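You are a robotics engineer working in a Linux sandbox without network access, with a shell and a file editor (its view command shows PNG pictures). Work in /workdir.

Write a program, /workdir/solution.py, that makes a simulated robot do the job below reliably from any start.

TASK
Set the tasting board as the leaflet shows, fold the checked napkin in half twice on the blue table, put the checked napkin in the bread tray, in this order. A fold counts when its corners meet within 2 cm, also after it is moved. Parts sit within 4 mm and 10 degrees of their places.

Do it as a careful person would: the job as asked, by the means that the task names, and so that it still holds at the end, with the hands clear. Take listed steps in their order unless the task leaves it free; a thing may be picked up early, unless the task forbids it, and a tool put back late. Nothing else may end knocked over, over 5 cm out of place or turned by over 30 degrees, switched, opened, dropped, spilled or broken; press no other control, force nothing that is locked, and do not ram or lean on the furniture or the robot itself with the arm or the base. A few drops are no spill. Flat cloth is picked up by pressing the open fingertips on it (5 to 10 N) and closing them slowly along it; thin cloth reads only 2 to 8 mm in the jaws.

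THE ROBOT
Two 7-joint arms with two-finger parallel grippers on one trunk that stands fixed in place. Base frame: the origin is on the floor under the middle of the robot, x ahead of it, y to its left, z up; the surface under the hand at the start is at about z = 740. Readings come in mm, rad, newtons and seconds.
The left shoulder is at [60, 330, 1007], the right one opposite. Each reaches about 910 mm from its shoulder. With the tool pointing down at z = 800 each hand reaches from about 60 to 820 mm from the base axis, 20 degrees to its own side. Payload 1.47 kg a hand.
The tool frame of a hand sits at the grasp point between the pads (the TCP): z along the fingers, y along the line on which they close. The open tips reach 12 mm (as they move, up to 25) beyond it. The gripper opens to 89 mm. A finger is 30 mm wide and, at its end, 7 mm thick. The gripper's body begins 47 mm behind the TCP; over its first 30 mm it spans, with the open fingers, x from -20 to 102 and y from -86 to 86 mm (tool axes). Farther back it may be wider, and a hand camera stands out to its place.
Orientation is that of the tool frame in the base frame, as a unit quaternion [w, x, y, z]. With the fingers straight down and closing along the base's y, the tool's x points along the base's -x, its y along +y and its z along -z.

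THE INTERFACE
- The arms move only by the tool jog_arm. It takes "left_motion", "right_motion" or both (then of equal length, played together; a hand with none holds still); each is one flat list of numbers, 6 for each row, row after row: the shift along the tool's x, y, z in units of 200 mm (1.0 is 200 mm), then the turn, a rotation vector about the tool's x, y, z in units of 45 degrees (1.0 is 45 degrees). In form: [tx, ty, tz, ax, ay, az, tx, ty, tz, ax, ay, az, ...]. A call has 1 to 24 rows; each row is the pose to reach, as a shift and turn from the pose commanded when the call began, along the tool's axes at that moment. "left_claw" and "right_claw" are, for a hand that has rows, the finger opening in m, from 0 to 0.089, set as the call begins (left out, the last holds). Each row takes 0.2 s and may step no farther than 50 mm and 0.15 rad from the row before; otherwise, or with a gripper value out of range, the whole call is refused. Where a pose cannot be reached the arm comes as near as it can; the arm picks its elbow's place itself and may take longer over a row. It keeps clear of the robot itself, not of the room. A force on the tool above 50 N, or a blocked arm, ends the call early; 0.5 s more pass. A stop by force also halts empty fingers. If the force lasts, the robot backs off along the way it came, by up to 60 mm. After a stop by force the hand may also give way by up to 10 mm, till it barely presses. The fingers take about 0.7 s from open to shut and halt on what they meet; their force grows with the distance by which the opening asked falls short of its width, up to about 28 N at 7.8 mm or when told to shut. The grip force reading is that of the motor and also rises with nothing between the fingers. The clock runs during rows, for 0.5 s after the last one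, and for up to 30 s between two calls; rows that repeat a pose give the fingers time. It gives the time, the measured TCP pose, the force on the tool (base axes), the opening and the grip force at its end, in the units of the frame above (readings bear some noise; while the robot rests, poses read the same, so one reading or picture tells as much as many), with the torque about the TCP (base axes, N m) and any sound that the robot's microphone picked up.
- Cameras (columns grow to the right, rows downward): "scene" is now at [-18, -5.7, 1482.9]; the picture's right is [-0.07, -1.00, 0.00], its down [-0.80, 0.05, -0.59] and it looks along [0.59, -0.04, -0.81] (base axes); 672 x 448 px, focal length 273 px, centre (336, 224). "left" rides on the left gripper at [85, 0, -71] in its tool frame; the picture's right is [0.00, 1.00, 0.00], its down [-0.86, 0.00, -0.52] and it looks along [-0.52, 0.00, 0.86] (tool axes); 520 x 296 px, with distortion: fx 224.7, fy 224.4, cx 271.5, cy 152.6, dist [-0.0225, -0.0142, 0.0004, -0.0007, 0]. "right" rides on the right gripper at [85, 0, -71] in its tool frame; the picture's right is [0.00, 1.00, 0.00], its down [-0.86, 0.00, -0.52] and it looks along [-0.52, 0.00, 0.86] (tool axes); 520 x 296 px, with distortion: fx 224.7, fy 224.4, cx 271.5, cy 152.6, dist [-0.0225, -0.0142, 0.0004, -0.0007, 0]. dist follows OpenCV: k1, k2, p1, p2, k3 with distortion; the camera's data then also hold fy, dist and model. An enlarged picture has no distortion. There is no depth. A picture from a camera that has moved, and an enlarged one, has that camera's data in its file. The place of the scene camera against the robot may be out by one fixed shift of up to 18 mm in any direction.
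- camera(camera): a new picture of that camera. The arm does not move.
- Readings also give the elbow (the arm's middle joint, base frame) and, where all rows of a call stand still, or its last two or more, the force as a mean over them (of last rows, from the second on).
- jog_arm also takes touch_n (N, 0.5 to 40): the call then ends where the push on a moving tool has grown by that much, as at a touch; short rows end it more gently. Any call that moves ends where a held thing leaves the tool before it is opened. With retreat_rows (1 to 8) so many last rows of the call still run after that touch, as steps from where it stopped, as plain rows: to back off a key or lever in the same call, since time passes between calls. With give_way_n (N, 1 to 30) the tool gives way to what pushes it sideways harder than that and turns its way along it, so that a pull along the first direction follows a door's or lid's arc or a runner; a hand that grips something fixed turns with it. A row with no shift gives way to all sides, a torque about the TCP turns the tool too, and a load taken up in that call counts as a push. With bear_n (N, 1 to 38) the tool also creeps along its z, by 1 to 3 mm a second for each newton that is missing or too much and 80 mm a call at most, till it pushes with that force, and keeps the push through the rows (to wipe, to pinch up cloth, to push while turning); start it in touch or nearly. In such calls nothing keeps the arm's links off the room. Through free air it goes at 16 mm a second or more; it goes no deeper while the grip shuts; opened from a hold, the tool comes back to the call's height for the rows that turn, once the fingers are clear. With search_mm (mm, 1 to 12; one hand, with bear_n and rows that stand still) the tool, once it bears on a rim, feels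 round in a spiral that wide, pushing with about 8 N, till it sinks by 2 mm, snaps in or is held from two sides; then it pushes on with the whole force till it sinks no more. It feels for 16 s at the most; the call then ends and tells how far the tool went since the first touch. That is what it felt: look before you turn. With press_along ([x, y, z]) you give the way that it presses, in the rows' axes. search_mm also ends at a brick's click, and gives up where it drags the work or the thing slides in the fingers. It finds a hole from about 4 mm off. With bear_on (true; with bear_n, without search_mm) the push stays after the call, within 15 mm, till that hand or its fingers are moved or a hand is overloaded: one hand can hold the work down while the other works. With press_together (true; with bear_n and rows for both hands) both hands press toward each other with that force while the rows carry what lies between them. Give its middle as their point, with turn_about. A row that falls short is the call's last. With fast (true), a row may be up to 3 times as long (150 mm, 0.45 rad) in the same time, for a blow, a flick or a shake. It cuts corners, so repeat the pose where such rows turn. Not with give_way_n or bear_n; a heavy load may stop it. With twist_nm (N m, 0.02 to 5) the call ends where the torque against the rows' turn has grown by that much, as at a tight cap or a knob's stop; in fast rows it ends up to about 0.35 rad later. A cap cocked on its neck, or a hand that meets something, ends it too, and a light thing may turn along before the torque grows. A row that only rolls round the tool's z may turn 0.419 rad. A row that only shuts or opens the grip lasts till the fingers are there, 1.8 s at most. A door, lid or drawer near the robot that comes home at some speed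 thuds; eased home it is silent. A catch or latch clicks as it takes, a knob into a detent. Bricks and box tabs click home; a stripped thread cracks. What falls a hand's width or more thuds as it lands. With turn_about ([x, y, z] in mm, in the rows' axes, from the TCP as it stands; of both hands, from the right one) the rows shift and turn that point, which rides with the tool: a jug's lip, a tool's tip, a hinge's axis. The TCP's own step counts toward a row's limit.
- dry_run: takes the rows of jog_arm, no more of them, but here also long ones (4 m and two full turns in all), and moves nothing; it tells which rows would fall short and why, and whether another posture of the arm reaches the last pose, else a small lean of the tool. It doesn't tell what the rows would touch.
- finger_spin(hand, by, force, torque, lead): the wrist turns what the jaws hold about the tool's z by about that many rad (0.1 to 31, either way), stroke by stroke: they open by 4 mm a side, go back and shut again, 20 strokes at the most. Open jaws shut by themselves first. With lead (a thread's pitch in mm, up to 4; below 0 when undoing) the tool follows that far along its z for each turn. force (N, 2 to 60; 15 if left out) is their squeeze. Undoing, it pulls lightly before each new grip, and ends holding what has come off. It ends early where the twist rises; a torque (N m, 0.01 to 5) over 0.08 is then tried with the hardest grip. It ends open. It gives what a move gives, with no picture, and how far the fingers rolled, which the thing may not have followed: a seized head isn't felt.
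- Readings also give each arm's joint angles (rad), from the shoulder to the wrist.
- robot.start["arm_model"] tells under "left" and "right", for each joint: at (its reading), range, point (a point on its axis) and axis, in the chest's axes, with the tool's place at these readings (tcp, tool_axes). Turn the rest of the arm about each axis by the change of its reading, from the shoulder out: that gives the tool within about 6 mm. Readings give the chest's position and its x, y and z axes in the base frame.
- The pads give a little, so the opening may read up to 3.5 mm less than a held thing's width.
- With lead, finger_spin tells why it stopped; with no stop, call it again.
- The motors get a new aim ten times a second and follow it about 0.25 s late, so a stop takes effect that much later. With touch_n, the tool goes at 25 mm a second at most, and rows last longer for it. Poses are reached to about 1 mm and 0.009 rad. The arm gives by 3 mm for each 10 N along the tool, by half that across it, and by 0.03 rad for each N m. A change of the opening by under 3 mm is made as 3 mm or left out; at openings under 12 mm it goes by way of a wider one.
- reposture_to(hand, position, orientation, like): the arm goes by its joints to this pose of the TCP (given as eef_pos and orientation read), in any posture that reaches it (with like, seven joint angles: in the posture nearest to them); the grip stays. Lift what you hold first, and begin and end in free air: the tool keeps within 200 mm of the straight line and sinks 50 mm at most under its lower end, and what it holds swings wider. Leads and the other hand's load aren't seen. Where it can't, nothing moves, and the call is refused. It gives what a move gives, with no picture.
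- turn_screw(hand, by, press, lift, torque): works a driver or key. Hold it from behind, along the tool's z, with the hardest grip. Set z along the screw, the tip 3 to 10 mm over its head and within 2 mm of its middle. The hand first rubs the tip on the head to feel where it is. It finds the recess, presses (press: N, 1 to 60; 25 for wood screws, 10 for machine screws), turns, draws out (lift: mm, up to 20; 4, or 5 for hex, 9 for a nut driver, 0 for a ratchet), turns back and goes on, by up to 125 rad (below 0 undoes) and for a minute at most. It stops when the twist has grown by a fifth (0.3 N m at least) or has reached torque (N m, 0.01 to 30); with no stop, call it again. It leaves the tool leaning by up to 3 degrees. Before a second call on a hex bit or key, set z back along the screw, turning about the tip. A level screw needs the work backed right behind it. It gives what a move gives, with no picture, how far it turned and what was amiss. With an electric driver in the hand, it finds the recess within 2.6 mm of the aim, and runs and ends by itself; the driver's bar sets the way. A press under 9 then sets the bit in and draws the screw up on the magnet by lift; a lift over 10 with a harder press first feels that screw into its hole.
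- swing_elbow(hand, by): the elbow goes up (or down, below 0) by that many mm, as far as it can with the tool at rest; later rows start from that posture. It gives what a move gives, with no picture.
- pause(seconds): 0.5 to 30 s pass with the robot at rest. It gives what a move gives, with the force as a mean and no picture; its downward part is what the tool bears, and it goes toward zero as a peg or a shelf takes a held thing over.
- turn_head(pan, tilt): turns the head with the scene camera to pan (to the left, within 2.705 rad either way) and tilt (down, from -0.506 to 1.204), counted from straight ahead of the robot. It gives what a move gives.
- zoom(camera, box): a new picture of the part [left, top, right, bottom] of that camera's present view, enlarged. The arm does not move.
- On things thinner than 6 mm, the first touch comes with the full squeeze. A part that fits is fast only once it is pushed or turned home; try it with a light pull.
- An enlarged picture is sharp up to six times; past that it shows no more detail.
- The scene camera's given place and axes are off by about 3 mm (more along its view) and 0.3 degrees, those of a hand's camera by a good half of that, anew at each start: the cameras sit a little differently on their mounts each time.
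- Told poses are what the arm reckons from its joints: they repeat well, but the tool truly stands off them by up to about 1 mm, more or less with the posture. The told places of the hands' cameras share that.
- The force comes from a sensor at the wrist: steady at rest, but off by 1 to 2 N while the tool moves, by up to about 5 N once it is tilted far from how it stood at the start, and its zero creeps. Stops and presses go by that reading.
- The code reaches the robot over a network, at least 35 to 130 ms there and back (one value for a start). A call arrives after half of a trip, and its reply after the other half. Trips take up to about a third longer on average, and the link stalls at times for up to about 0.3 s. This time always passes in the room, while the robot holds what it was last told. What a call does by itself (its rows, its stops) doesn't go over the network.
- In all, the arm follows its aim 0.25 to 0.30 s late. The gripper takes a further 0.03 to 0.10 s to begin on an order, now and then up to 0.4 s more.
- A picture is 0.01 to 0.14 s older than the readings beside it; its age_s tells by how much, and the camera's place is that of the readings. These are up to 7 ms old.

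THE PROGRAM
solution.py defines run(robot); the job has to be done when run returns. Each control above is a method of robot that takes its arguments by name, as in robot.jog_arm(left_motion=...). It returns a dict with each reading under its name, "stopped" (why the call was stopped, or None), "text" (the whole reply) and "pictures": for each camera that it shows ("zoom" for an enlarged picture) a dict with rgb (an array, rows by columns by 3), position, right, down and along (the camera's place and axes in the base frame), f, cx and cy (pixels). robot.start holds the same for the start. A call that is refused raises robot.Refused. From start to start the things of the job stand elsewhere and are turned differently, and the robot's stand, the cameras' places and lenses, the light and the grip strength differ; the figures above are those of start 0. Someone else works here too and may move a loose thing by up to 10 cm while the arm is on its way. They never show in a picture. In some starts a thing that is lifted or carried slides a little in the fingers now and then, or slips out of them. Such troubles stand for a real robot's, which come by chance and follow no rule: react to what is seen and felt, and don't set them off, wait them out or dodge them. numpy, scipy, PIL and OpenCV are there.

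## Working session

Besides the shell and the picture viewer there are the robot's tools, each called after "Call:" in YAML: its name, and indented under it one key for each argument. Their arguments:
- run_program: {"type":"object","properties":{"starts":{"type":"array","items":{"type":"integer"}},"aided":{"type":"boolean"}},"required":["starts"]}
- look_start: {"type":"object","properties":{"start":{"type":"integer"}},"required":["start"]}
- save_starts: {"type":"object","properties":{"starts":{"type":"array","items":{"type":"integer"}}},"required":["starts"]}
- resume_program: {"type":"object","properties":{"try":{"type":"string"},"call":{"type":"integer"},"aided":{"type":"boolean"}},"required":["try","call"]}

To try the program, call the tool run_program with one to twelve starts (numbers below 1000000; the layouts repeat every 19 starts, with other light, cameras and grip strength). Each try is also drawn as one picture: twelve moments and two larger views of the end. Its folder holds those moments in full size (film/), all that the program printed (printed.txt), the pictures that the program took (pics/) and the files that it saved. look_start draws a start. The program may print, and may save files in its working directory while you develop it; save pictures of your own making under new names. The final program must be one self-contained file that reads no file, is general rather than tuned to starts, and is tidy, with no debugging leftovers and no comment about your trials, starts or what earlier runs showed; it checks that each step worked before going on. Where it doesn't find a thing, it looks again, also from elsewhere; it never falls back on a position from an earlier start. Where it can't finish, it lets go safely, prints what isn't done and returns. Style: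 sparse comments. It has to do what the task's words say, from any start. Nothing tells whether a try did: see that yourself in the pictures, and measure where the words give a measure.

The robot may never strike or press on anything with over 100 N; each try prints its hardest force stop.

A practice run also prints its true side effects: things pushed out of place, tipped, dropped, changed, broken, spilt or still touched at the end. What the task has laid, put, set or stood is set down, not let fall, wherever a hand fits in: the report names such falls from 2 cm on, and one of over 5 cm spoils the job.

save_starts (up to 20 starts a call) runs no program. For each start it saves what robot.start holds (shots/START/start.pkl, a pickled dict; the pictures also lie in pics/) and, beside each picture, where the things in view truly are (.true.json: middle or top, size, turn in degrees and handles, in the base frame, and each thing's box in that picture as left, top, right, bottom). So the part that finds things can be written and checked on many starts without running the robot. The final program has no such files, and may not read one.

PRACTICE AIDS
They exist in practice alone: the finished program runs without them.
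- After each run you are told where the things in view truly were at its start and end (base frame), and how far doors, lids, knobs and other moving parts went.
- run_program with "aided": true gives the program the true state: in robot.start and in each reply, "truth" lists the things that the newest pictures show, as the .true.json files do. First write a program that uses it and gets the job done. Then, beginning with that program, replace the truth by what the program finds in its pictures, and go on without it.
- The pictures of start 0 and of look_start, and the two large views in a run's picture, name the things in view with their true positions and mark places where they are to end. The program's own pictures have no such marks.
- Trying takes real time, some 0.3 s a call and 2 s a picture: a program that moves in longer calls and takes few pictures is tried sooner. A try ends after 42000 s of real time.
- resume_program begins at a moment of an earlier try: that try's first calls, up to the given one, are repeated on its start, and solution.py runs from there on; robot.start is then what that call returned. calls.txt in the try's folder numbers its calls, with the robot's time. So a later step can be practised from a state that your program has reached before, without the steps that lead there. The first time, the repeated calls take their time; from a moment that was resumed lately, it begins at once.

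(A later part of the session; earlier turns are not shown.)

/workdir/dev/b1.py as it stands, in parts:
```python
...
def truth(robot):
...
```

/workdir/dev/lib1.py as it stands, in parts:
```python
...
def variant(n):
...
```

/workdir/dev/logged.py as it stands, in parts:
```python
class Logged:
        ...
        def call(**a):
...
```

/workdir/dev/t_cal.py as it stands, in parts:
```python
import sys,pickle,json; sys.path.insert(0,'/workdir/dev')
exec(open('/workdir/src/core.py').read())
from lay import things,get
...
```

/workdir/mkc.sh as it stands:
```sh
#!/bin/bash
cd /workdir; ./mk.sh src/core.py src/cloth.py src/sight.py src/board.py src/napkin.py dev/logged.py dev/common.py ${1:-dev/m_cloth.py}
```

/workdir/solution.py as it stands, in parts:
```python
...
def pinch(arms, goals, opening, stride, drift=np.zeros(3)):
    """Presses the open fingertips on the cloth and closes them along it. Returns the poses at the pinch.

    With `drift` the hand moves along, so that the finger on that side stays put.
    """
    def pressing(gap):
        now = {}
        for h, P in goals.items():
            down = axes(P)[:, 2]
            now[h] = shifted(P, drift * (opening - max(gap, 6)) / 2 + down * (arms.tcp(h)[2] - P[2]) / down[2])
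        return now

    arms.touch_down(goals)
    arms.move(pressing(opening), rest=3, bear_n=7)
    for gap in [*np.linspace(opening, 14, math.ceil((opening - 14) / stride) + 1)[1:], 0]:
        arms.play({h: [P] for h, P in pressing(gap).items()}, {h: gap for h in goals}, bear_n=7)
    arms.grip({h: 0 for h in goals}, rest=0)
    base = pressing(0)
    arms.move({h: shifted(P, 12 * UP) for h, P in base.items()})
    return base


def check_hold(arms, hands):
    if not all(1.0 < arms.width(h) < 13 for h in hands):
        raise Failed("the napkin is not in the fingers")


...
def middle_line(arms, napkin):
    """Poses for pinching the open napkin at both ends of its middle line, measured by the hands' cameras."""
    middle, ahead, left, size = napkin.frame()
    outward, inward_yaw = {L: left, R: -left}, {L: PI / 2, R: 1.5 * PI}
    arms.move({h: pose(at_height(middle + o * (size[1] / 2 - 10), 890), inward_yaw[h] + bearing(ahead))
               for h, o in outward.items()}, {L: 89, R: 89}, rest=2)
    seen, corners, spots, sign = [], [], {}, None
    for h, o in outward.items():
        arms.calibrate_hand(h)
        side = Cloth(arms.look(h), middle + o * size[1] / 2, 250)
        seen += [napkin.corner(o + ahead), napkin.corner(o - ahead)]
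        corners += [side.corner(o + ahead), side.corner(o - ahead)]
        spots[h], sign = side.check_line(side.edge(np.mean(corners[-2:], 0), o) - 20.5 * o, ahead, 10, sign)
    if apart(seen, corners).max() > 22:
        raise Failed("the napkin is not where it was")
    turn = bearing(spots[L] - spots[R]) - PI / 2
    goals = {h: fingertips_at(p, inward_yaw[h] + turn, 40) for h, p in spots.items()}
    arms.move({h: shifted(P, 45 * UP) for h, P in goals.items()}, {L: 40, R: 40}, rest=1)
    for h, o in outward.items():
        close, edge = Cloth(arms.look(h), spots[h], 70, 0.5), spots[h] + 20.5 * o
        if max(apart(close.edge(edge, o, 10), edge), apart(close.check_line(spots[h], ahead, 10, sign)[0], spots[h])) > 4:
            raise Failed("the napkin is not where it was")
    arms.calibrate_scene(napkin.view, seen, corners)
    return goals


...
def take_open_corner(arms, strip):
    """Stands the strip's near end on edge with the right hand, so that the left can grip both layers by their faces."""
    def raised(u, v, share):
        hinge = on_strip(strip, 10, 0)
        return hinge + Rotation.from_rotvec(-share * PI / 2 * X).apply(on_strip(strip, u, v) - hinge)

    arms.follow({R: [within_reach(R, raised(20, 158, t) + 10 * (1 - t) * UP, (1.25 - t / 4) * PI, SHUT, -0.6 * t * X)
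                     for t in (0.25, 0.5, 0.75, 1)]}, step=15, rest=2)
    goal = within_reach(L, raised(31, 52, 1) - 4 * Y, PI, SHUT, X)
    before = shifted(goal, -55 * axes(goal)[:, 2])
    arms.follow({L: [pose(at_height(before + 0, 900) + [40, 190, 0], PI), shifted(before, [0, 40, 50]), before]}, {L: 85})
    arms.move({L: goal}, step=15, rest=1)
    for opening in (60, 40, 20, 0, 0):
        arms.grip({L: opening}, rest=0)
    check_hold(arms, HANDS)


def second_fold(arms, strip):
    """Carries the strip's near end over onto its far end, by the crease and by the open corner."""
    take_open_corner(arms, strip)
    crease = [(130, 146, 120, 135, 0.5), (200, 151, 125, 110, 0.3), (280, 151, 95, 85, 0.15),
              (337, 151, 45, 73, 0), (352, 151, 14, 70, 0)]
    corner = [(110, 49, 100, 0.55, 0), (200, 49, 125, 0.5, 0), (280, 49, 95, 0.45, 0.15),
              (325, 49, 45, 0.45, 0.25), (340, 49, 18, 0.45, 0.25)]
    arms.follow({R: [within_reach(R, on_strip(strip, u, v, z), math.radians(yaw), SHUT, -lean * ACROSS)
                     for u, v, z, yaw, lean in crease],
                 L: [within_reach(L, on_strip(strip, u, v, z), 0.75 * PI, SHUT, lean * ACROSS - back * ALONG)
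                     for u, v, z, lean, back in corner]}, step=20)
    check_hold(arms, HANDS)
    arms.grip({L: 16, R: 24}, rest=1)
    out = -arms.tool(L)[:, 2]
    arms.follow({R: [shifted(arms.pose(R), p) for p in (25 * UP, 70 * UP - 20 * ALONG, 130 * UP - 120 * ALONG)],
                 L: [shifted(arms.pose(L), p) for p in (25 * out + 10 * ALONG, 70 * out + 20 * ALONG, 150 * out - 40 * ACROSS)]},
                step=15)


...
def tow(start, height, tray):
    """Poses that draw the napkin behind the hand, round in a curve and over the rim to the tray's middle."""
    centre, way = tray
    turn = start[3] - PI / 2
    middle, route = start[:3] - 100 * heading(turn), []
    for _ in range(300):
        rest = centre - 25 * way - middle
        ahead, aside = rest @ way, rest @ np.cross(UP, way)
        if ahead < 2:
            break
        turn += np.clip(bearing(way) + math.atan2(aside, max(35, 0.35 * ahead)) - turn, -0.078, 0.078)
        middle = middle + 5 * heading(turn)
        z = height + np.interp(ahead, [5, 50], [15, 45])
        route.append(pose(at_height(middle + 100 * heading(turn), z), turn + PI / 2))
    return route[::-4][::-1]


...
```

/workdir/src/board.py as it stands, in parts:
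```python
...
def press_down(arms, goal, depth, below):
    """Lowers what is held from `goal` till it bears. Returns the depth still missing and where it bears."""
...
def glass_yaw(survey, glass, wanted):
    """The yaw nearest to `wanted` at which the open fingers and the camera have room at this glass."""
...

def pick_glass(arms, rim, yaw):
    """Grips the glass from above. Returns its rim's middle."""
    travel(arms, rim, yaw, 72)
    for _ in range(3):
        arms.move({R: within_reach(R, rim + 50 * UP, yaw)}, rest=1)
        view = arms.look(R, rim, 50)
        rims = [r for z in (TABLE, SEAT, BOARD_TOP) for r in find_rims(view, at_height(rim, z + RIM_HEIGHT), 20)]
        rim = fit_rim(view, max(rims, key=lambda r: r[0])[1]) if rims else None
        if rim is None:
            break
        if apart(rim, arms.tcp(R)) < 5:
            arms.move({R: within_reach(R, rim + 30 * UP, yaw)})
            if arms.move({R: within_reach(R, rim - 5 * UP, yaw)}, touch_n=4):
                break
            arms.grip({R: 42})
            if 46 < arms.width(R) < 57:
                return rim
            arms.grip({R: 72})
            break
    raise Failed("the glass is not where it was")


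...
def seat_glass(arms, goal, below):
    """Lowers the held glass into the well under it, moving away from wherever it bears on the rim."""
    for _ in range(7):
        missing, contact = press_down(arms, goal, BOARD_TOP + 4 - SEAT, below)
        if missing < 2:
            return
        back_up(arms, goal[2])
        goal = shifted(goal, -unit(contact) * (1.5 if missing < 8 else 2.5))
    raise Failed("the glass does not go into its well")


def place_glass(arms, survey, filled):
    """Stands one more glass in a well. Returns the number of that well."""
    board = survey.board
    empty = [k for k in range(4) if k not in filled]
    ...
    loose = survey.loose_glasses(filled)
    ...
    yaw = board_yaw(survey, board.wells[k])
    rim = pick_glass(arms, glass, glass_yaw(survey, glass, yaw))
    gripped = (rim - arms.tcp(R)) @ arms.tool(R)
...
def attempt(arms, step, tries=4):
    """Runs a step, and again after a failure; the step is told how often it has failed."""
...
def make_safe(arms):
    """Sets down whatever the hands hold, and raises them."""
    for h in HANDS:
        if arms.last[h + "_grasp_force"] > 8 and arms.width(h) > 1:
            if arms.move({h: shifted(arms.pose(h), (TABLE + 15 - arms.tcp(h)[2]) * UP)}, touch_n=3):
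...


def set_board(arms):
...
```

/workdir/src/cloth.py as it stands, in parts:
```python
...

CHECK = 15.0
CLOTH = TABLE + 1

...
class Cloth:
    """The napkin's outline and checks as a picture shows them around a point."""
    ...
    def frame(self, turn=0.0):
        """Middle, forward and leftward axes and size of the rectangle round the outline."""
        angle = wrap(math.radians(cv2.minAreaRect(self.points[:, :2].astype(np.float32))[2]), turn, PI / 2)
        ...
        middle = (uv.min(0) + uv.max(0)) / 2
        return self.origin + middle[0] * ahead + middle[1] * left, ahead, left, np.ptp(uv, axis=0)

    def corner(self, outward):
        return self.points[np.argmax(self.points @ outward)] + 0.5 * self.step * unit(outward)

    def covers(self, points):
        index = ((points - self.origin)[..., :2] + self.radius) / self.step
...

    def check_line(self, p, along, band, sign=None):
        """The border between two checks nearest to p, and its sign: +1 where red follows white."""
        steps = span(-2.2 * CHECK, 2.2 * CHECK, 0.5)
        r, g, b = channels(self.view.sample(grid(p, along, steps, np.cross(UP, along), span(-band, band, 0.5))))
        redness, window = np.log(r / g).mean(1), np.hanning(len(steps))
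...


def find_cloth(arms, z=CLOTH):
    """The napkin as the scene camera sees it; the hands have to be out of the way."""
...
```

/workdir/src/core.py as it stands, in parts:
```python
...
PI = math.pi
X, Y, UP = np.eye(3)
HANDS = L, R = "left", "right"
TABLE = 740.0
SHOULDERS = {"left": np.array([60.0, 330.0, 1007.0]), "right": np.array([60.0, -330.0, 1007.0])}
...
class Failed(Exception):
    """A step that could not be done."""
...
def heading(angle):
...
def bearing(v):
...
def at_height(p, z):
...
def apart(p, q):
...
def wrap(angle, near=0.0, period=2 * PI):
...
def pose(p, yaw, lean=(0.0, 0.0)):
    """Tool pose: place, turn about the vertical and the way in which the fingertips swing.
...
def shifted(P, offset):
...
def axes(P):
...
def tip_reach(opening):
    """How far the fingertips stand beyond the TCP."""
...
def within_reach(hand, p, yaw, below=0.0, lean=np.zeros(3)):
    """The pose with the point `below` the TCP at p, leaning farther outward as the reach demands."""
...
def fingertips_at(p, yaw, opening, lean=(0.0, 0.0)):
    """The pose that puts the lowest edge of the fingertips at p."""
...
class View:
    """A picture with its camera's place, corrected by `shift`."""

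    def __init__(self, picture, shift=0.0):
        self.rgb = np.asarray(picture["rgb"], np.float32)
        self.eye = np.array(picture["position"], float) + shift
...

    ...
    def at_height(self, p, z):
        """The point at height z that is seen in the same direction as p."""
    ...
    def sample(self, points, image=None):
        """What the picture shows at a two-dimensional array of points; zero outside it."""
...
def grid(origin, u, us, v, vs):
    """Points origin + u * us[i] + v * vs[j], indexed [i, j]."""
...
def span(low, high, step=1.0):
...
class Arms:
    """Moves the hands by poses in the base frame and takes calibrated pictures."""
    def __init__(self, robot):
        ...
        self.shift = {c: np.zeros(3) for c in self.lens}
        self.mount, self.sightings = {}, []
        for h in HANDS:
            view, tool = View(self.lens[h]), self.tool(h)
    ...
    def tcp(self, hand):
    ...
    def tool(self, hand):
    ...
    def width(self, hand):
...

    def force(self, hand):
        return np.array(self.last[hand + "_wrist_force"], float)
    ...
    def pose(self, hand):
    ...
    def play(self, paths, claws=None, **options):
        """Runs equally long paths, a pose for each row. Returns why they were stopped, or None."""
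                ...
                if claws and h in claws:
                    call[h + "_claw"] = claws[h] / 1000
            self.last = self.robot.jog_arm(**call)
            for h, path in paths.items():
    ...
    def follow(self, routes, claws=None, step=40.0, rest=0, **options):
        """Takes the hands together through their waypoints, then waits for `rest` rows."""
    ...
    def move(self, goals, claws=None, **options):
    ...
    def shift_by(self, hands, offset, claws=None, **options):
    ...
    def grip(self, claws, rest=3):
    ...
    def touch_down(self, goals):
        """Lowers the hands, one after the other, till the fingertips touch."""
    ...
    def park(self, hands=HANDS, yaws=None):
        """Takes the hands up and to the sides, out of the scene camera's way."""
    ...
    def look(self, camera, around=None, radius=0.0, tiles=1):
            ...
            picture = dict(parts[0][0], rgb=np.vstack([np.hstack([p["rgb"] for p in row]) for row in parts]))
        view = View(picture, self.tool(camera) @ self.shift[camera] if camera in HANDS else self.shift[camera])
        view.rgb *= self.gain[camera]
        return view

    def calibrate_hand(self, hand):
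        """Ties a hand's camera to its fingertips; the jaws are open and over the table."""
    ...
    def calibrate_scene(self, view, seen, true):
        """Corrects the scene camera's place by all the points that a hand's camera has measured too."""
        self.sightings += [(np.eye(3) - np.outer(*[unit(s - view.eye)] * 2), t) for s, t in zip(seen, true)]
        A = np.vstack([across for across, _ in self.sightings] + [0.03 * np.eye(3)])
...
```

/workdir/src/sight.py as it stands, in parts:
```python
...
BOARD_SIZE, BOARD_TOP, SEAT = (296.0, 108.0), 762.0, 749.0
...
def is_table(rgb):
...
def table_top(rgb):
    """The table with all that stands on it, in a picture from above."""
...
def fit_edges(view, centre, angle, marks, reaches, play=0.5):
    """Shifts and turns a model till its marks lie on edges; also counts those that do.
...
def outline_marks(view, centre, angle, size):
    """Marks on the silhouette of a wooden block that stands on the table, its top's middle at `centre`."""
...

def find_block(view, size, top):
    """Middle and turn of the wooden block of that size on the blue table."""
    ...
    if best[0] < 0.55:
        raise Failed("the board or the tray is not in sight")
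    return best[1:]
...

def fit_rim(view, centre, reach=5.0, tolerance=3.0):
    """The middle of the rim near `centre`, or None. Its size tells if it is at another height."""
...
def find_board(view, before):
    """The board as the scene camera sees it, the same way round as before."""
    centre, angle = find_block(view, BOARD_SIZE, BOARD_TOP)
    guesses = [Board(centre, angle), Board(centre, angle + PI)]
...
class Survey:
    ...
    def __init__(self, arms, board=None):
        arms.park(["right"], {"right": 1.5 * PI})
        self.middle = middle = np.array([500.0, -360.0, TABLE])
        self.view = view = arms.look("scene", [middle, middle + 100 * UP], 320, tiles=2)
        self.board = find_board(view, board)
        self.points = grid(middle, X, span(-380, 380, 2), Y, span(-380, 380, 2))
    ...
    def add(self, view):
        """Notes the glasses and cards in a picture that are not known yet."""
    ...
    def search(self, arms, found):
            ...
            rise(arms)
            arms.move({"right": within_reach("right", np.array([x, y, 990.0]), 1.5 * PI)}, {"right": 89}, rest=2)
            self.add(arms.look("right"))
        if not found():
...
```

```bash
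cd /workdir && cp -r src dev/old/src_076 && cat > src/napkin.py <<'EOF'


# ---------------------------------------------------------------- folding the napkin

SHUT = tip_reach(0)


class Strip:
    """The once-folded napkin: u counts from its near end, v from its open edge to the crease."""

    def __init__(self, middle, angle=PI / 4):
        self.middle, self.angle = middle, angle
        self.along, self.across = heading(angle), heading(angle - PI / 2)

    def point(self, u, v, z=0.0):
        return self.middle + (u - NAPKIN / 2) * self.along + (v - NAPKIN / 4) * self.across + z * UP

    def hold(self, hand, p, degrees, lean):
        """The pose with the shut fingertips at p, turned by so many degrees against the strip."""
        return within_reach(hand, p, self.angle + math.radians(degrees), SHUT, lean)


def place_for_strip(view):
    """A free stretch of table on which both arms reach the once-folded napkin."""
    points = grid(CLOTH * UP, X, span(100, 1000, 4), Y, span(-600, 600, 4))
    rgb = view.sample(points)
    table = table_top(rgb)
    napkin = ndimage.binary_dilation(Cloth(view, [520, 0, CLOTH], 600, 2.0).covers(points), iterations=2)
    free = ndimage.binary_closing(is_table(rgb) | napkin, iterations=2) | ~ndimage.binary_erosion(table, iterations=6)
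    strips = Strip(grid(CLOTH * UP, X, span(440, 620, 5), Y, span(-160, 160, 5)).reshape(-1, 3))

    def room(mask, vs):
        inside = 4 * (ndimage.distance_transform_edt(mask) - ndimage.distance_transform_edt(~mask))
        covered = np.array([strips.point(u, v) for u in span(0, 375, 15) for v in vs])
        index = np.moveaxis((covered - points[0, 0])[..., :2] / 4, -1, 0)
        return ndimage.map_coordinates(inside, index, order=1, mode="nearest").min(0)

    cramped = np.maximum(25 - room(table, [-5, 185]), 0) + np.maximum(25 - room(free, span(-45, 195, 15)), 0)
    stretch = np.maximum(apart(strips.point(352, 151), SHOULDERS[R]) - 700, 0)
    return Strip(strips.middle[np.argmin(3 * cramped + stretch + apart(strips.middle, [480, -40]) / 10)])


def pinch(arms, goals, opening, stride, drift=np.zeros(3)):
    """Presses the open fingertips on the cloth and closes them along it. Returns the poses at the pinch.

    With `drift` the hand moves along, so that the finger on that side stays put.
    """
    def pressing(gap):
        now = {}
        for h, P in goals.items():
            down = axes(P)[:, 2]
            now[h] = shifted(P, drift * (opening - max(gap, 6)) / 2 + down * (arms.tcp(h)[2] - P[2]) / down[2])
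        return now

    arms.touch_down(goals)
    arms.move(pressing(opening), rest=3, bear_n=7)
    for gap in [*np.linspace(opening, 14, math.ceil((opening - 14) / stride) + 1)[1:], 0]:
        arms.play({h: [P] for h, P in pressing(gap).items()}, {h: gap for h in goals}, bear_n=7)
    arms.grip({h: 0 for h in goals}, rest=0)
    base = pressing(0)
    arms.move({h: shifted(P, 12 * UP) for h, P in base.items()})
    check_hold(arms, goals)
    return base


def check_hold(arms, hands):
    if not all(1.0 < arms.width(h) < 13 for h in hands):
        raise Failed("the napkin is not in the fingers")


def let_go(arms, hands):
    arms.grip({h: 24 for h in hands}, rest=2)
    arms.shift_by(hands, 100 * UP)


def pinch_fold(arms, hand, spot, inward, yaw):
    """Pinches a folded edge, shallowly so that the layers keep their places. Returns the pose and the way inward."""
    def over(p, turn=0.0):
        return fingertips_at(p, min(yaw + turn, 2 * PI + bearing(p - SHOULDERS[hand])), 26)

    spot, toward_camera = at_height(spot, CLOTH + 6), -heading(yaw)
    arms.follow({hand: [over(spot + 120 * UP), over(spot + 60 * UP)]}, {hand: 26}, rest=2)
    close = Cloth(arms.look(hand), spot, 110, 0.5)
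    ends = [close.edge(spot + s * toward_camera, -inward, 15) for s in (-5, 55)]
    turn = wrap(bearing(ends[1] - ends[0]) - bearing(toward_camera))
    inward = heading(bearing(inward) + turn)
    goal = over(at_height(ends[0] + 5 * toward_camera + 5 * inward, CLOTH + 1), turn)
    return pinch(arms, {hand: goal}, 26, 12, inward)[hand], inward


def middle_line(arms, napkin):
    """Poses for pinching the open napkin at both ends of its middle line, measured by the hands' cameras."""
    middle, angle, size = napkin.frame()
    ahead, left = heading(angle), heading(angle + PI / 2)
    outward, inward_yaw = {L: left, R: -left}, {L: PI / 2, R: 1.5 * PI}
    arms.move({h: pose(at_height(middle + o * (size[1] / 2 - 10), 890), inward_yaw[h] + angle)
               for h, o in outward.items()}, {L: 89, R: 89}, rest=2)
    seen, corners, spots, sign = [], [], {}, None
    for h, o in outward.items():
        arms.calibrate_hand(h)
        side = Cloth(arms.look(h), middle + o * size[1] / 2, 250)
        seen += [napkin.corner(o + ahead), napkin.corner(o - ahead)]
        corners += [side.corner(o + ahead), side.corner(o - ahead)]
        spots[h], sign = side.check_line(side.edge(np.mean(corners[-2:], 0), o) - 20.5 * o, ahead, sign)
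    if apart(seen, corners).max() > 22:
        raise Failed("the napkin is not where it was")
    turn = bearing(spots[L] - spots[R]) - PI / 2
    goals = {h: fingertips_at(p, inward_yaw[h] + turn, 40) for h, p in spots.items()}
    arms.move({h: shifted(P, 45 * UP) for h, P in goals.items()}, {L: 40, R: 40}, rest=1)
    for h, o in outward.items():
        close, edge = Cloth(arms.look(h), spots[h], 70, 0.5), spots[h] + 20.5 * o
        if apart([close.edge(edge, o, 10), close.check_line(spots[h], ahead, sign)[0]], [edge, spots[h]]).max() > 4:
            raise Failed("the napkin is not where it was")
    arms.calibrate_scene(napkin.view, seen, corners)
    return goals


def first_fold(arms):
    """Lifts the napkin by its middle line, turns it and lays it down doubled; the right hand keeps hold."""
    arms.park(yaws={L: PI / 2, R: 1.5 * PI})
    napkin = find_napkin(arms, folds=0)
    strip = place_for_strip(arms.look("scene"))
    base = pinch(arms, middle_line(arms, napkin), 40, 40)
    centre, turn = (base[L][:3] + base[R][:3]) / 2, strip.angle - base[L][3]
    way = [(centre + t * (strip.point(180, -67) - centre), t, 197) for t in np.linspace(0, 1, 6)]
    way += [(strip.point(180, v), 1, z) for v, z in ((-42, 168), (9, 122), (60, 71), (103, 34), (137, 14), (158, 10))]
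    routes = {h: [] for h in HANDS}
    for (p, share, z), (h, P) in itertools.product(way, base.items()):
        tips = p + Rotation.from_rotvec(share * turn * UP).apply(P[:3] - centre)
        routes[h].append(within_reach(h, at_height(tips, P[2] - SHUT + z), P[3] + share * turn, SHUT))
    arms.follow(routes, step=20)
    let_go(arms, [L])
    return strip


def take_open_corner(arms, strip):
    """Stands the strip's near end on edge with the right hand, so that the left can grip both layers by their faces."""
    def raised(u, v, share):
        return foot + Rotation.from_rotvec(-share * PI / 2 * hinge).apply(strip.point(u, v) - foot)

    foot, hinge, left = strip.point(10, 0), heading(strip.angle - PI / 4), heading(strip.angle + PI / 4)
    raising = [strip.hold(R, raised(20, 158, t) + 10 * (1 - t) * UP, 180 - 45 * t, -0.6 * t * hinge)
               for t in span(0, 1, 0.25)]
    arms.follow({R: raising[1:]}, step=15, rest=2)
    goal = strip.hold(L, raised(31, 52, 1) - 4 * left, 135, hinge)
    before = shifted(goal, -55 * axes(goal)[:, 2])
    approach = [pose(at_height(before[:3] + 40 * hinge + 190 * left, 900), goal[3]),
                shifted(before, 40 * left + 50 * UP), before]
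    arms.follow({L: approach}, {L: 85})
    arms.move({L: goal}, step=15, rest=1)
    for opening in (60, 40, 20, 0, 0):
        arms.grip({L: opening}, rest=0)
    try:
        check_hold(arms, HANDS)
    except Failed:
        arms.grip({L: 60})
        arms.follow({L: approach[::-1]})
        arms.follow({R: raising[::-1]}, step=15)
        raise


def second_fold(arms, strip):
    """Carries the strip's near end over onto its far end, by the crease and by the open corner."""
    arms.park([L] if arms.holds(R) else HANDS)
    seen = Strip(*find_napkin(arms, 1, strip.angle).frame(strip.angle)[:2])
    if not arms.holds(R) or apart(seen.middle, strip.middle) > 20:
        strip = Strip(seen.point(175, 92), seen.angle)
        let_go(arms, [R])
        pinch_fold(arms, R, strip.point(20, 176), -strip.across, strip.angle + PI)
    take_open_corner(arms, strip)
    crease = [(130, 146, 120, 90, 0.5), (200, 151, 125, 65, 0.3), (280, 151, 95, 40, 0.15),
              (337, 151, 45, 28, 0), (352, 151, 14, 25, 0)]
    corner = [(110, 49, 100, 0.55, 0), (200, 49, 125, 0.5, 0), (280, 49, 95, 0.45, 0.15),
              (328, 49, 45, 0.45, 0.25), (343, 49, 18, 0.45, 0.25)]
    along, across = strip.along, strip.across
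    arms.follow({R: [strip.hold(R, strip.point(*p), turn, -lean * across) for *p, turn, lean in crease],
                 L: [strip.hold(L, strip.point(*p), 90, lean * across - back * along) for *p, lean, back in corner]},
                step=20)
    arms.grip({L: 16, R: 24}, rest=1)
    out = -arms.tool(L)[:, 2]
    away = {R: (25 * UP, 70 * UP - 20 * along, 130 * UP - 120 * along),
            L: (25 * out + 10 * along, 70 * out + 20 * along, 150 * out - 40 * across)}
    arms.follow({h: [shifted(arms.pose(h), step) for step in away[h]] for h in HANDS}, step=15)
    arms.park()
    return find_napkin(arms, 2, strip.angle).frame(strip.angle)[1]


def fold_napkin(arms):
    """Folds the napkin twice. Returns the bearing from its second fold to its loose ends."""
    strip = attempt(arms, lambda _: first_fold(arms))
    return attempt(arms, lambda _: second_fold(arms, strip), 3)


# ---------------------------------------------------------------- putting the napkin in the tray

TRAY_SIZE, TRAY_RIM = (255.0, 255.0), 770.0


class Tray:
    """The bread tray; `way` is the direction across it that points most to the left."""

    def __init__(self, view):
        self.centre, self.angle = find_block(view, TRAY_SIZE, TRAY_RIM, "tray")
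        self.centre, self.angle, _ = self.fit(view, (14, 6, 4))
        self.way = heading(wrap(self.angle, PI / 2, PI / 2))

    def fit(self, view, reaches):
        marks = outline_marks(view, self.centre, self.angle, TRAY_SIZE)
        return fit_edges(view, self.centre, self.angle, marks, reaches, 2.0)

    def distance(self, p):
        """How far p is outside the tray's outline."""
        return np.abs((p - self.centre) @ np.c_[self.way, np.cross(UP, self.way)]).max(-1) - TRAY_SIZE[0] / 2


def tow(start, turn, tray):
    """Poses that draw the napkin behind the hand, round in a curve and over the rim to the tray's middle."""
    middle, yaw, route = start[:3] - 100 * heading(turn), start[3] - turn, []
    for _ in range(300):
        rest = tray.centre - 25 * tray.way - middle
        ahead, aside = rest @ tray.way, rest @ np.cross(UP, tray.way)
        if ahead < 2:
            break
        turn += np.clip(bearing(tray.way) + math.atan2(aside, max(35, 0.35 * ahead)) - turn, -0.078, 0.078)
        middle = middle + 5 * heading(turn)
        z = start[2] + np.interp(ahead, [5, 50], [15, 45])
        route.append(pose(at_height(middle + 100 * heading(turn), z), yaw + turn))
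    return route[::-4][::-1]


def put_in_tray(arms, angle):
    """Takes the folded napkin by its second fold and draws it, low, into the tray."""
    def look():
        arms.park(yaws={L: 1.5 * PI})
        tray, napkin = arms.find(Tray, L, 430), find_napkin(arms, 2, angle)
        return tray, napkin, tray.distance(napkin.points).max() < 0

    def carry(_):
        nonlocal angle
        tray, napkin, done = look()
        if done:
            return
        middle, angle, size = napkin.frame(angle)
        base, inward = pinch_fold(arms, L, middle - heading(angle) * size[0] / 2, heading(angle), angle + 1.5 * PI)
        route = [shifted(base, 28 * UP - 6 * inward)] + tow(base, bearing(inward) + PI, tray)
        rim = max(1, int(np.argmax([tray.distance(P[:3]) < 45 for P in route])))
        try:
            arms.follow({L: route[:rim]}, step=20)
            check_hold(arms, [L])
            centre, _, count = tray.fit(arms.look("scene"), (6, 4))
            if count < 25 or apart(centre, tray.centre) > 10:
                raise Failed("the tray is not where it was")
            arms.follow({L: route[rim:]}, step=20)
        finally:
            angle += arms.pose(L)[3] - base[3]
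        let_go(arms, [L])
        if not look()[2]:
            raise Failed("the napkin does not lie in the tray")

    attempt(arms, carry)
EOF
python3 - <<'EOF'
import re
p='/workdir/src/cloth.py'; s=open(p).read()
s=s.replace("CHECK = 15.0\n","NAPKIN, CHECK = 360.0, 15.0\n")
s=s.replace('''"""Middle, forward and leftward axes and size of the rectangle round the outline."""''','''"""Middle, turn (the one nearest to `turn`) and size of the rectangle round the outline."""''')
s=s.replace("return self.origin + middle[0] * ahead + middle[1] * left, ahead, left, np.ptp(uv, axis=0)","return self.origin + middle[0] * ahead + middle[1] * left, angle, np.ptp(uv, axis=0)")
s=s.replace('''    def corner(self, outward):
''','''    def corner(self, outward):
        if not self.area:
            raise Failed("the napkin is not where it was")
''')
s=s.replace("def check_line(self, p, along, band, sign=None):","def check_line(self, p, along, sign=None):").replace("span(-band, band, 0.5)","span(-10, 10, 0.5)")
s=s[:s.index("def find_cloth")]+'''def find_napkin(arms, folds, turn=0.0):
    """The napkin, which has to have the size that so many folds give it."""
    def outline(view):
        napkin = Cloth(view, [520, 100, CLOTH + 4 * folds], 600, 2.0)
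        if napkin.area < 8000:
            raise Failed("the napkin is not in sight")
        middle, _, size = napkin.frame()
        radius = np.linalg.norm(size) / 2 + 10
        napkin = Cloth(arms.look(view.camera, middle, radius), middle, radius + 20)
        wanted = NAPKIN / np.array([[1, 1], [1, 2], [2, 2]][folds])
        if np.abs(napkin.frame(turn)[2] - 1.03 * wanted).max() > 25 or napkin.area < 0.8 * wanted.prod():
            raise Failed(f"the napkin does not lie {('open', 'folded once', 'folded twice')[folds]}")
        return napkin

    return arms.find(outline, L, 60)
'''
open(p,'w').write(s)

p='/workdir/src/core.py'; s=open(p).read()
s=s.replace('''    def __init__(self, picture, shift=0.0):
        self.rgb''','''    def __init__(self, picture, shift=0.0, camera=None):
        self.camera = camera
        self.rgb''')
s=s.replace('''        view = View(picture, self.tool(camera) @ self.shift[camera] if camera in HANDS else self.shift[camera])
        view.rgb *= self.gain[camera]
        return view
''','''        shift = self.tool(camera) @ self.shift[camera] if camera in HANDS else self.shift[camera]
        view = View(picture, shift, camera)
        view.rgb *= self.gain[camera]
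        return view

    def find(self, finder, hand, y, view=None):
        """What `finder` makes of the scene camera's picture or, failing that, of the hand's from over the table at y."""
        with contextlib.suppress(Failed):
            return finder(view or self.look("scene"))
        self.move({hand: pose([500, y + 150, 1130], 1.5 * PI)}, {hand: 89}, rest=2)
        try:
            return finder(self.look(hand))
        finally:
            self.park([hand])
''')
s=s.replace('''    def force(self, hand):''','''    def holds(self, hand):
        return self.last[hand + "_grasp_force"] > 8 and self.width(hand) > 1

    def force(self, hand):''')
s=s.replace('''        self.sightings += [''','''        if view.camera != "scene":
            return
        self.sightings += [''')
open(p,'w').write(s)

p='/workdir/src/sight.py'; s=open(p).read()
s=s.replace("def find_block(view, size, top):","def find_block(view, size, top, name):").replace('raise Failed("the board or the tray is not in sight")','raise Failed(f"the {name} is not in sight")')
s=s.replace("find_block(view, BOARD_SIZE, BOARD_TOP)",'find_block(view, BOARD_SIZE, BOARD_TOP, "board")')
s=s.replace('"""The board as the scene camera sees it, the same way round as before."""','"""The board in a picture from afar, the same way round as before."""')
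s=s.replace("self.board = find_board(view, board)","self.board = arms.find(lambda picture: find_board(picture, board), R, middle[1], view)")
s=s.replace('arms.park(["right"], {"right": 1.5 * PI})','arms.park([R], {R: 1.5 * PI})')
s=s.replace('''arms.move({"right": within_reach("right", np.array([x, y, 990.0]), 1.5 * PI)}, {"right": 89}, rest=2)
            self.add(arms.look("right"))''','''arms.move({R: within_reach(R, np.array([x, y, 990.0]), 1.5 * PI)}, {R: 89}, rest=2)
            self.add(arms.look(R))''')
open(p,'w').write(s)

p='/workdir/src/board.py'; s=open(p).read()
s=s.replace('''if arms.last[h + "_grasp_force"] > 8 and arms.width(h) > 1:''','''if arms.holds(h):''')
s=s.replace('''def pick_glass(arms, rim, yaw):
    """Grips the glass from above. Returns its rim's middle."""
''','''def pick_glass(arms, rim, yaw, levels):
    """Grips a glass that stands on one of these levels from above. Returns its rim's middle."""
''')
s=s.replace("for z in (TABLE, SEAT, BOARD_TOP) for r in find_rims","for z in levels for r in find_rims")
s=s.replace("rim = fit_rim(view, max(rims, key=lambda r: r[0])[1]) if rims else None","rim = fit_rim(view, max(rims, key=lambda r: r[0])[1], 5, 7) if rims else None")
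s=s.replace("rim = pick_glass(arms, glass, glass_yaw(survey, glass, yaw))","levels = [TABLE] if board.distance(glass) > 10 else [SEAT, BOARD_TOP]\n    rim = pick_glass(arms, glass, glass_yaw(survey, glass, yaw), levels)")
s=s.replace('''    for _ in range(7):
        missing, contact = press_down(arms, goal, BOARD_TOP + 4 - SEAT, below)
        if missing < 2:''','''    for allowed in (2, 2, 2, 3, 3, 5, 5):
        missing, contact = press_down(arms, goal, BOARD_TOP + 4 - SEAT, below)
        if missing < allowed:''')
open(p,'w').write(s)
p='/workdir/src/sight.py'; s=open(p).read()
s=s.replace("def fit_rim(view, centre, reach=5.0, tolerance=3.0):","def fit_rim(view, centre, reach, tolerance):")
open(p,'w').write(s)
EOF
cat > src/main.py <<'EOF'


# ---------------------------------------------------------------- the job

def run(robot):
    arms = Arms(robot)
    to_do = ["set the tasting board", "fold the napkin", "put the napkin in the tray"]
    try:
        arms.calibrate_hand(R)
        arms.park([L])
        set_board(arms)
        to_do.pop(0)
        angle = fold_napkin(arms)
        to_do.pop(0)
        put_in_tray(arms, angle)
    except (Failed, robot.Refused) as problem:
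        print(f"Stopped: {problem}. Not done: {', '.join(to_do)}.")
        with contextlib.suppress(Failed, robot.Refused):
            make_safe(arms)
            arms.park()
EOF
grep -h "grasp_force" -r runs/083_start1/pics/*.json | head -2
cat > dev/m_cloth.py <<'EOF'


def spread(robot,tag,a):
    C=corners(robot)[[1,2,0,3]]; d=heading(a); c=np.cross(d,UP); I=lambda v:np.round(v).astype(int).tolist(); D=C[:3]-C[3]
    print(tag,f"{I(D@d)}{I(D@c)}".replace(' ',''),'SPREAD',round(max(np.linalg.norm(p-q) for p in C for q in C)),end=' ')
_ch=check_hold
def check_hold(arms,hands):
    print(*[f"{arms.width(h)}/{arms.last[h+'_grasp_force']:.0f}" for h in hands],end=' '); _ch(arms,hands)
_fn=find_napkin
def find_napkin(arms,folds,turn=0.0):
    n=_fn(arms,folds,turn); m,a,s=n.frame(turn); print(f'<{n.view.camera[0]} {m[0]:.0f},{m[1]:.0f} {math.degrees(a):.1f} {s[0]:.0f}x{s[1]:.0f} {n.area/360**2*2**folds:.2f}>',end=' '); return n
_tf=Tray.fit
def _fit(s,v,r):
    o=_tf(s,v,r); print(f'T{o[2]},{apart(o[0],s.centre):.0f}',end=' '); return o
Tray.fit=_fit
def run(robot):
    robot=Logged(robot); arms=Arms(robot)
    try:
        strip=first_fold(arms); print(strip.middle[:2])
        if MODE()==1: let_go(arms,[R]); print('REGRIP')
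        a=attempt(arms, lambda _: second_fold(arms, strip), 3); spread(robot,'fold2',a); print()
        put_in_tray(arms,a); spread(robot,'tray',-PI/2)
    except (Failed,robot.Refused) as e: print('FAILED',e)
def MODE(): return variant(2)
EOF
./mkc.sh
```

```text
(no output)
```

Call:
run_program:
  starts: [11,6,18,10]
  aided: true

```text
start 11: the program ran to its end; ended at 77 s after 48 calls; force stops 0; side effects: bread napkin is still touched; picture: runs/086_start11/film.png
truly, at the start (base frame, mm): beer tasting board middle [638.0, -420.0, 751.0], turned -88.0 degrees; tasting glass middle [423.0, -342.0, 784.0], turned 39.0 degrees; wheat beer card middle [320.0, -458.0, 770.0], turned -90.0 degrees; tasting glass middle [270.0, -293.0, 784.0], turned 65.0 degrees; pale beer card middle [320.0, -326.0, 770.0], turned -90.0 degrees; tasting glass middle [250.0, -419.0, 784.0], turned -108.0 degrees; amber beer card middle [320.0, -524.0, 770.0], turned -90.0 degrees; tasting glass middle [407.0, -505.0, 784.0], turned 98.0 degrees; hoppy beer card middle [320.0, -392.0, 770.0], turned -90.0 degrees; checked napkin middle [496.0, -57.0, 740.0], its own corners [[314.0, 133.0, 741.0], [309.0, -230.0, 741.0], [669.0, -241.0, 741.0], [673.0, 122.0, 741.0]], 100% lying open; blue table top [595.0, -80.0, 740.0], turned -90.0 degrees; bread tray top [525.0, 330.0, 745.0], turned -78.0 degrees; bread tray middle [525.0, 330.0, 755.0], turned -78.0 degrees
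truly, at the end (base frame, mm): beer tasting board middle [638.0, -420.0, 751.0], turned -88.0 degrees; tasting glass middle [423.0, -342.0, 784.0], turned 39.0 degrees; wheat beer card middle [317.0, -458.0, 770.0], turned -90.0 degrees; tasting glass middle [270.0, -293.0, 784.0], turned 65.0 degrees; pale beer card middle [317.0, -326.0, 770.0], turned -90.0 degrees; tasting glass middle [250.0, -419.0, 784.0], turned -108.0 degrees; amber beer card middle [317.0, -525.0, 770.0], turned -90.0 degrees; tasting glass middle [407.0, -505.0, 784.0], turned 98.0 degrees; hoppy beer card middle [317.0, -392.0, 770.0], turned -90.0 degrees; checked napkin middle [326.0, -519.0, 801.0], its own corners [[366.0, -363.0, 742.0], [237.0, -612.0, 773.0], [205.0, -609.0, 782.0], [370.0, -375.0, 741.0]], 16% lying open; blue table top [595.0, -80.0, 740.0], turned -90.0 degrees; bread tray top [525.0, 330.0, 745.0], turned -78.0 degrees; domed lid middle [480.0, 785.0, 748.0], turned -90.0 degrees; strawberry tiramisu cup middle [480.0, 875.0, 770.0], turned -50.0 degrees; domed lid middle [570.0, 785.0, 748.0], turned -90.0 degrees; bread tray middle [525.0, 330.0, 755.0], turned -78.0 degrees
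<s 486,-66 -1.1 371x374 1.00> 2.1/28 2.4/5 [480. -75.]
the napkin is not in sight; trying again
the napkin is not in sight; trying again
FAILED the napkin is not in sight

start 6: the program ran to its end; ended at 143 s after 83 calls; force stops 0; side effects: none; picture: runs/086_start6/film.png
truly, at the start (base frame, mm): beer tasting board middle [534.0, -564.0, 751.0], turned -7.0 degrees; tasting glass middle [562.0, -429.0, 784.0], turned 4.0 degrees; wheat beer card middle [320.0, -458.0, 770.0], turned -90.0 degrees; tasting glass middle [243.0, -266.0, 784.0], turned -96.0 degrees; pale beer card middle [320.0, -326.0, 770.0], turned -90.0 degrees; tasting glass middle [271.0, -533.0, 784.0], turned 89.0 degrees; amber beer card middle [320.0, -524.0, 770.0], turned -90.0 degrees; tasting glass middle [387.0, -284.0, 784.0], turned -137.0 degrees; hoppy beer card middle [320.0, -392.0, 770.0], turned -90.0 degrees; checked napkin middle [438.0, -51.0, 740.0], its own corners [[256.0, 139.0, 741.0], [251.0, -223.0, 741.0], [611.0, -235.0, 741.0], [616.0, 128.0, 741.0]], 100% lying open; blue table top [595.0, -80.0, 740.0], turned -90.0 degrees; bread tray top [493.0, 343.0, 745.0], turned -83.0 degrees; bread tray middle [493.0, 343.0, 755.0], turned -83.0 degrees
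truly, at the end (base frame, mm): beer tasting board middle [534.0, -564.0, 751.0], turned -7.0 degrees; tasting glass middle [562.0, -429.0, 784.0], turned 4.0 degrees; wheat beer card middle [320.0, -458.0, 770.0], turned -90.0 degrees; tasting glass middle [243.0, -266.0, 784.0], turned -96.0 degrees; pale beer card middle [320.0, -326.0, 770.0], turned -90.0 degrees; tasting glass middle [271.0, -533.0, 784.0], turned 89.0 degrees; amber beer card middle [320.0, -524.0, 770.0], turned -90.0 degrees; tasting glass middle [387.0, -284.0, 784.0], turned -137.0 degrees; hoppy beer card middle [320.0, -392.0, 770.0], turned -90.0 degrees; checked napkin middle [501.0, 346.0, 749.0], its own corners [[595.0, 263.0, 747.0], [596.0, 272.0, 747.0], [601.0, 279.0, 752.0], [593.0, 275.0, 746.0]], 26% lying open; blue table top [595.0, -80.0, 740.0], turned -90.0 degrees; bread tray top [493.0, 343.0, 745.0], turned -83.0 degrees; bread tray middle [493.0, 343.0, 755.0], turned -83.0 degrees; domed lid middle [570.0, 785.0, 748.0], turned -90.0 degrees
<s 432,-55 -1.8 378x373 1.02> 2.3/9 2.3/4 [480. -45.]
REGRIP
<s 480,-37 44.5 376x192 1.03> 2.3/7 2.0/28 2.3/8 <s 553,36 49.6 190x196 1.03> fold2 [7,6,13][-4,-10,-2] SPREAD 13 
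T84,3 <s 553,35 49.6 190x196 1.03> 4.0/4 2.3/28 T46,0 T88,5 <s 507,352 -84.6 197x192 0.99> tray [3,-4,12][-3,-8,-2] SPREAD 18

start 18: the program ran to its end; ended at 85 s after 57 calls; force stops 3, the hardest at 61 N; side effects: none; picture: runs/086_start18/film.png
truly, at the start (base frame, mm): beer tasting board middle [626.0, -311.0, 751.0], turned -85.0 degrees; tasting glass middle [494.0, -225.0, 784.0], turned 0.0 degrees; wheat beer card middle [370.0, -358.0, 770.0], turned -90.0 degrees; tasting glass middle [292.0, -270.0, 784.0], turned 32.0 degrees; pale beer card middle [370.0, -226.0, 770.0], turned -90.0 degrees; tasting glass middle [502.0, -345.0, 784.0], turned 157.0 degrees; amber beer card middle [370.0, -424.0, 770.0], turned -90.0 degrees; tasting glass middle [429.0, -526.0, 784.0], turned 22.0 degrees; hoppy beer card middle [370.0, -292.0, 770.0], turned -90.0 degrees; checked napkin middle [563.0, 48.0, 741.0], its own corners [[376.0, 233.0, 741.0], [381.0, -130.0, 741.0], [733.0, -128.0, 760.0], [735.0, 231.0, 741.0]], 100% lying open; blue table top [645.0, 20.0, 740.0], turned -90.0 degrees; bread tray top [642.0, 448.0, 745.0], turned -93.0 degrees
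truly, at the end (base frame, mm): beer tasting board middle [626.0, -311.0, 751.0], turned -85.0 degrees; tasting glass middle [500.0, -225.0, 784.0], turned 1.0 degrees; wheat beer card middle [370.0, -358.0, 770.0], turned -90.0 degrees; tasting glass middle [292.0, -270.0, 784.0], turned 32.0 degrees; pale beer card middle [370.0, -226.0, 770.0], turned -90.0 degrees; tasting glass middle [502.0, -345.0, 784.0], turned 157.0 degrees; amber beer card middle [370.0, -424.0, 770.0], turned -90.0 degrees; tasting glass middle [429.0, -526.0, 784.0], turned 22.0 degrees; hoppy beer card middle [370.0, -292.0, 770.0], turned -90.0 degrees; checked napkin middle [482.0, -13.0, 742.0], its own corners [[555.0, 183.0, 742.0], [297.0, -73.0, 741.0], [296.0, -85.0, 741.0], [551.0, 172.0, 741.0]], 54% lying open; blue table top [645.0, 20.0, 740.0], turned -90.0 degrees; bread tray top [642.0, 448.0, 745.0], turned -93.0 degrees; leaflet middle [841.0, -299.0, 873.0], turned -84.0 degrees; domed lid middle [530.0, 885.0, 748.0], turned -90.0 degrees
<s 562,34 0.0 380x375 1.02> 2.0/20 2.0/20 [485. -20.]
REGRIP
<s 484,-11 45.2 375x192 1.02> an arm was stopped: stopped in row 2 (right hand): the force on the tool passed its limit at 51 N (the readings are from after the stop); the commanded pose is now the measured one; trying again
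<s 484,-11 45.2 375x192 1.02> an arm was stopped: stopped in row 2 (right hand): the force on the tool passed its limit at 61 N (the readings are from after the stop); the commanded pose is now the measured one; trying again
<s 484,-11 45.2 375x192 1.02> FAILED an arm was stopped: stopped in row 2 (right hand): the force on the tool passed its limit at 53 N (the readings are from after the stop); the commanded pose is now the measured one

start 10: the program ran to its end; ended at 73 s after 49 calls; force stops 0; side effects: bread napkin is still touched; picture: runs/086_start10/film.png
truly, at the start (base frame, mm): beer tasting board middle [666.0, -297.0, 751.0], turned -101.0 degrees; tasting glass middle [515.0, -176.0, 784.0], turned 23.0 degrees; wheat beer card middle [370.0, -308.0, 770.0], turned -90.0 degrees; tasting glass middle [321.0, -152.0, 784.0], turned -11.0 degrees; pale beer card middle [370.0, -175.0, 770.0], turned -90.0 degrees; tasting glass middle [496.0, -290.0, 784.0], turned -99.0 degrees; amber beer card middle [370.0, -374.0, 770.0], turned -90.0 degrees; tasting glass middle [429.0, -403.0, 784.0], turned 141.0 degrees; hoppy beer card middle [370.0, -242.0, 770.0], turned -90.0 degrees; checked napkin middle [547.0, 102.0, 740.0], its own corners [[366.0, 293.0, 741.0], [360.0, -70.0, 741.0], [719.0, -83.0, 741.0], [725.0, 281.0, 741.0]], 100% lying open; blue table top [645.0, 70.0, 740.0], turned -90.0 degrees; bread tray top [477.0, 481.0, 745.0], turned -110.0 degrees
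truly, at the end (base frame, mm): beer tasting board middle [666.0, -297.0, 751.0], turned -101.0 degrees; tasting glass middle [515.0, -176.0, 784.0], turned 23.0 degrees; wheat beer card middle [366.0, -320.0, 778.0], turned -83.0 degrees; tasting glass middle [321.0, -152.0, 784.0], turned -11.0 degrees; pale beer card middle [334.0, -206.0, 741.0], turned 1.0 degrees; tasting glass middle [496.0, -290.0, 784.0], turned -99.0 degrees; amber beer card middle [367.0, -375.0, 770.0], turned -90.0 degrees; tasting glass middle [429.0, -403.0, 784.0], turned 141.0 degrees; hoppy beer card middle [330.0, -266.0, 741.0], turned -1.0 degrees; checked napkin middle [300.0, -537.0, 793.0], its own corners [[343.0, -378.0, 741.0], [235.0, -570.0, 776.0], [229.0, -579.0, 776.0], [345.0, -392.0, 741.0]], 21% lying open; blue table top [645.0, 70.0, 740.0], turned -90.0 degrees; bread tray top [477.0, 481.0, 745.0], turned -110.0 degrees; bread tray middle [477.0, 481.0, 755.0], turned -110.0 degrees
<s 547,110 -0.7 378x376 1.03> 2.3/5 2.3/5 [485.  55.]
the napkin is not in sight; trying again
the napkin is not in sight; trying again
FAILED the napkin is not in sight
```

```bash
cd /workdir; python3 - <<'EOF'
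p='/workdir/src/core.py'; s=open(p).read()
s=s.replace('''return self.last[hand + "_grasp_force"] > 8 and self.width(hand) > 1''','''return self.width(hand) > self.asked[hand] + (3 if self.asked[hand] else 1)''')
s=s.replace('''                    call[h + "_claw"] = claws[h] / 1000
''','''                    call[h + "_claw"], self.asked[h] = claws[h] / 1000, claws[h]
''')
s=s.replace('''        self.mount, self.sightings = {}, []
''','''        self.asked = {h: self.width(h) for h in HANDS}
        self.mount, self.sightings = {}, []
''')
open(p,'w').write(s)
p='/workdir/src/napkin.py'; s=open(p).read()
s=s.replace("if not all(1.0 < arms.width(h) < 13 for h in hands):","if not all(arms.holds(h) for h in hands):")
s=s.replace("bearing(p - SHOULDERS[hand])), 26)","bearing(p - SHOULDERS[hand])), opening)").replace("{hand: 26}","{hand: opening}").replace("{hand: goal}, 26, 12","{hand: goal}, opening, 12")
s=s.replace("spot, toward_camera = at_height(spot, CLOTH + 6), -heading(yaw)","spot, toward_camera, opening = at_height(spot, CLOTH + 6), -heading(yaw), BITE + 8")
s=s.replace("+ 5 * inward, CLOTH + 1)","+ (BITE - opening / 2) * inward, CLOTH + 1)")
s=s.replace("SHUT = tip_reach(0)\n","SHUT = tip_reach(0)\nBITE = 21.0\n")
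open(p,'w').write(s)
p='/workdir/dev/m_cloth.py'; s=open(p).read()
s=s.replace('''print(*[f"{arms.width(h)}/{arms.last[h+'_grasp_force']:.0f}" for h in hands],end=' '); _ch(arms,hands)''','''print(*[arms.width(h) for h in hands],end=' ')
    if list(hands)==[L]: spread(arms.robot,'',arms.pose(L)[3]+PI/2); arms.look(L)
    _ch(arms,hands)''')
s=s.replace("        if MODE()==1: let_go(arms,[R]); print('REGRIP')\n","        global BITE; BITE=(15,18,21,23)[variant(4)]; print('BITE',BITE)\n").replace("'SPREAD',","'=',")
s=s.replace("spread(robot,'tray',-PI/2)","spread(robot,'tray',wrap(math.radians(truth(robot,'bread tray')['yaw']),-PI/2,PI/2))")
s=s.replace("print(f'<{n.view.camera[0]} {m[0]:.0f},{m[1]:.0f} {math.degrees(a):.1f} {s[0]:.0f}x{s[1]:.0f} {n.area/360**2*2**folds:.2f}>',end=' ')","print(f'<{n.view.camera[0]} {math.degrees(a):.0f} {s[0]:.0f}x{s[1]:.0f}>',end=' ')")
open(p,'w').write(s)
EOF
./mkc.sh
```

```text
(no output)
```

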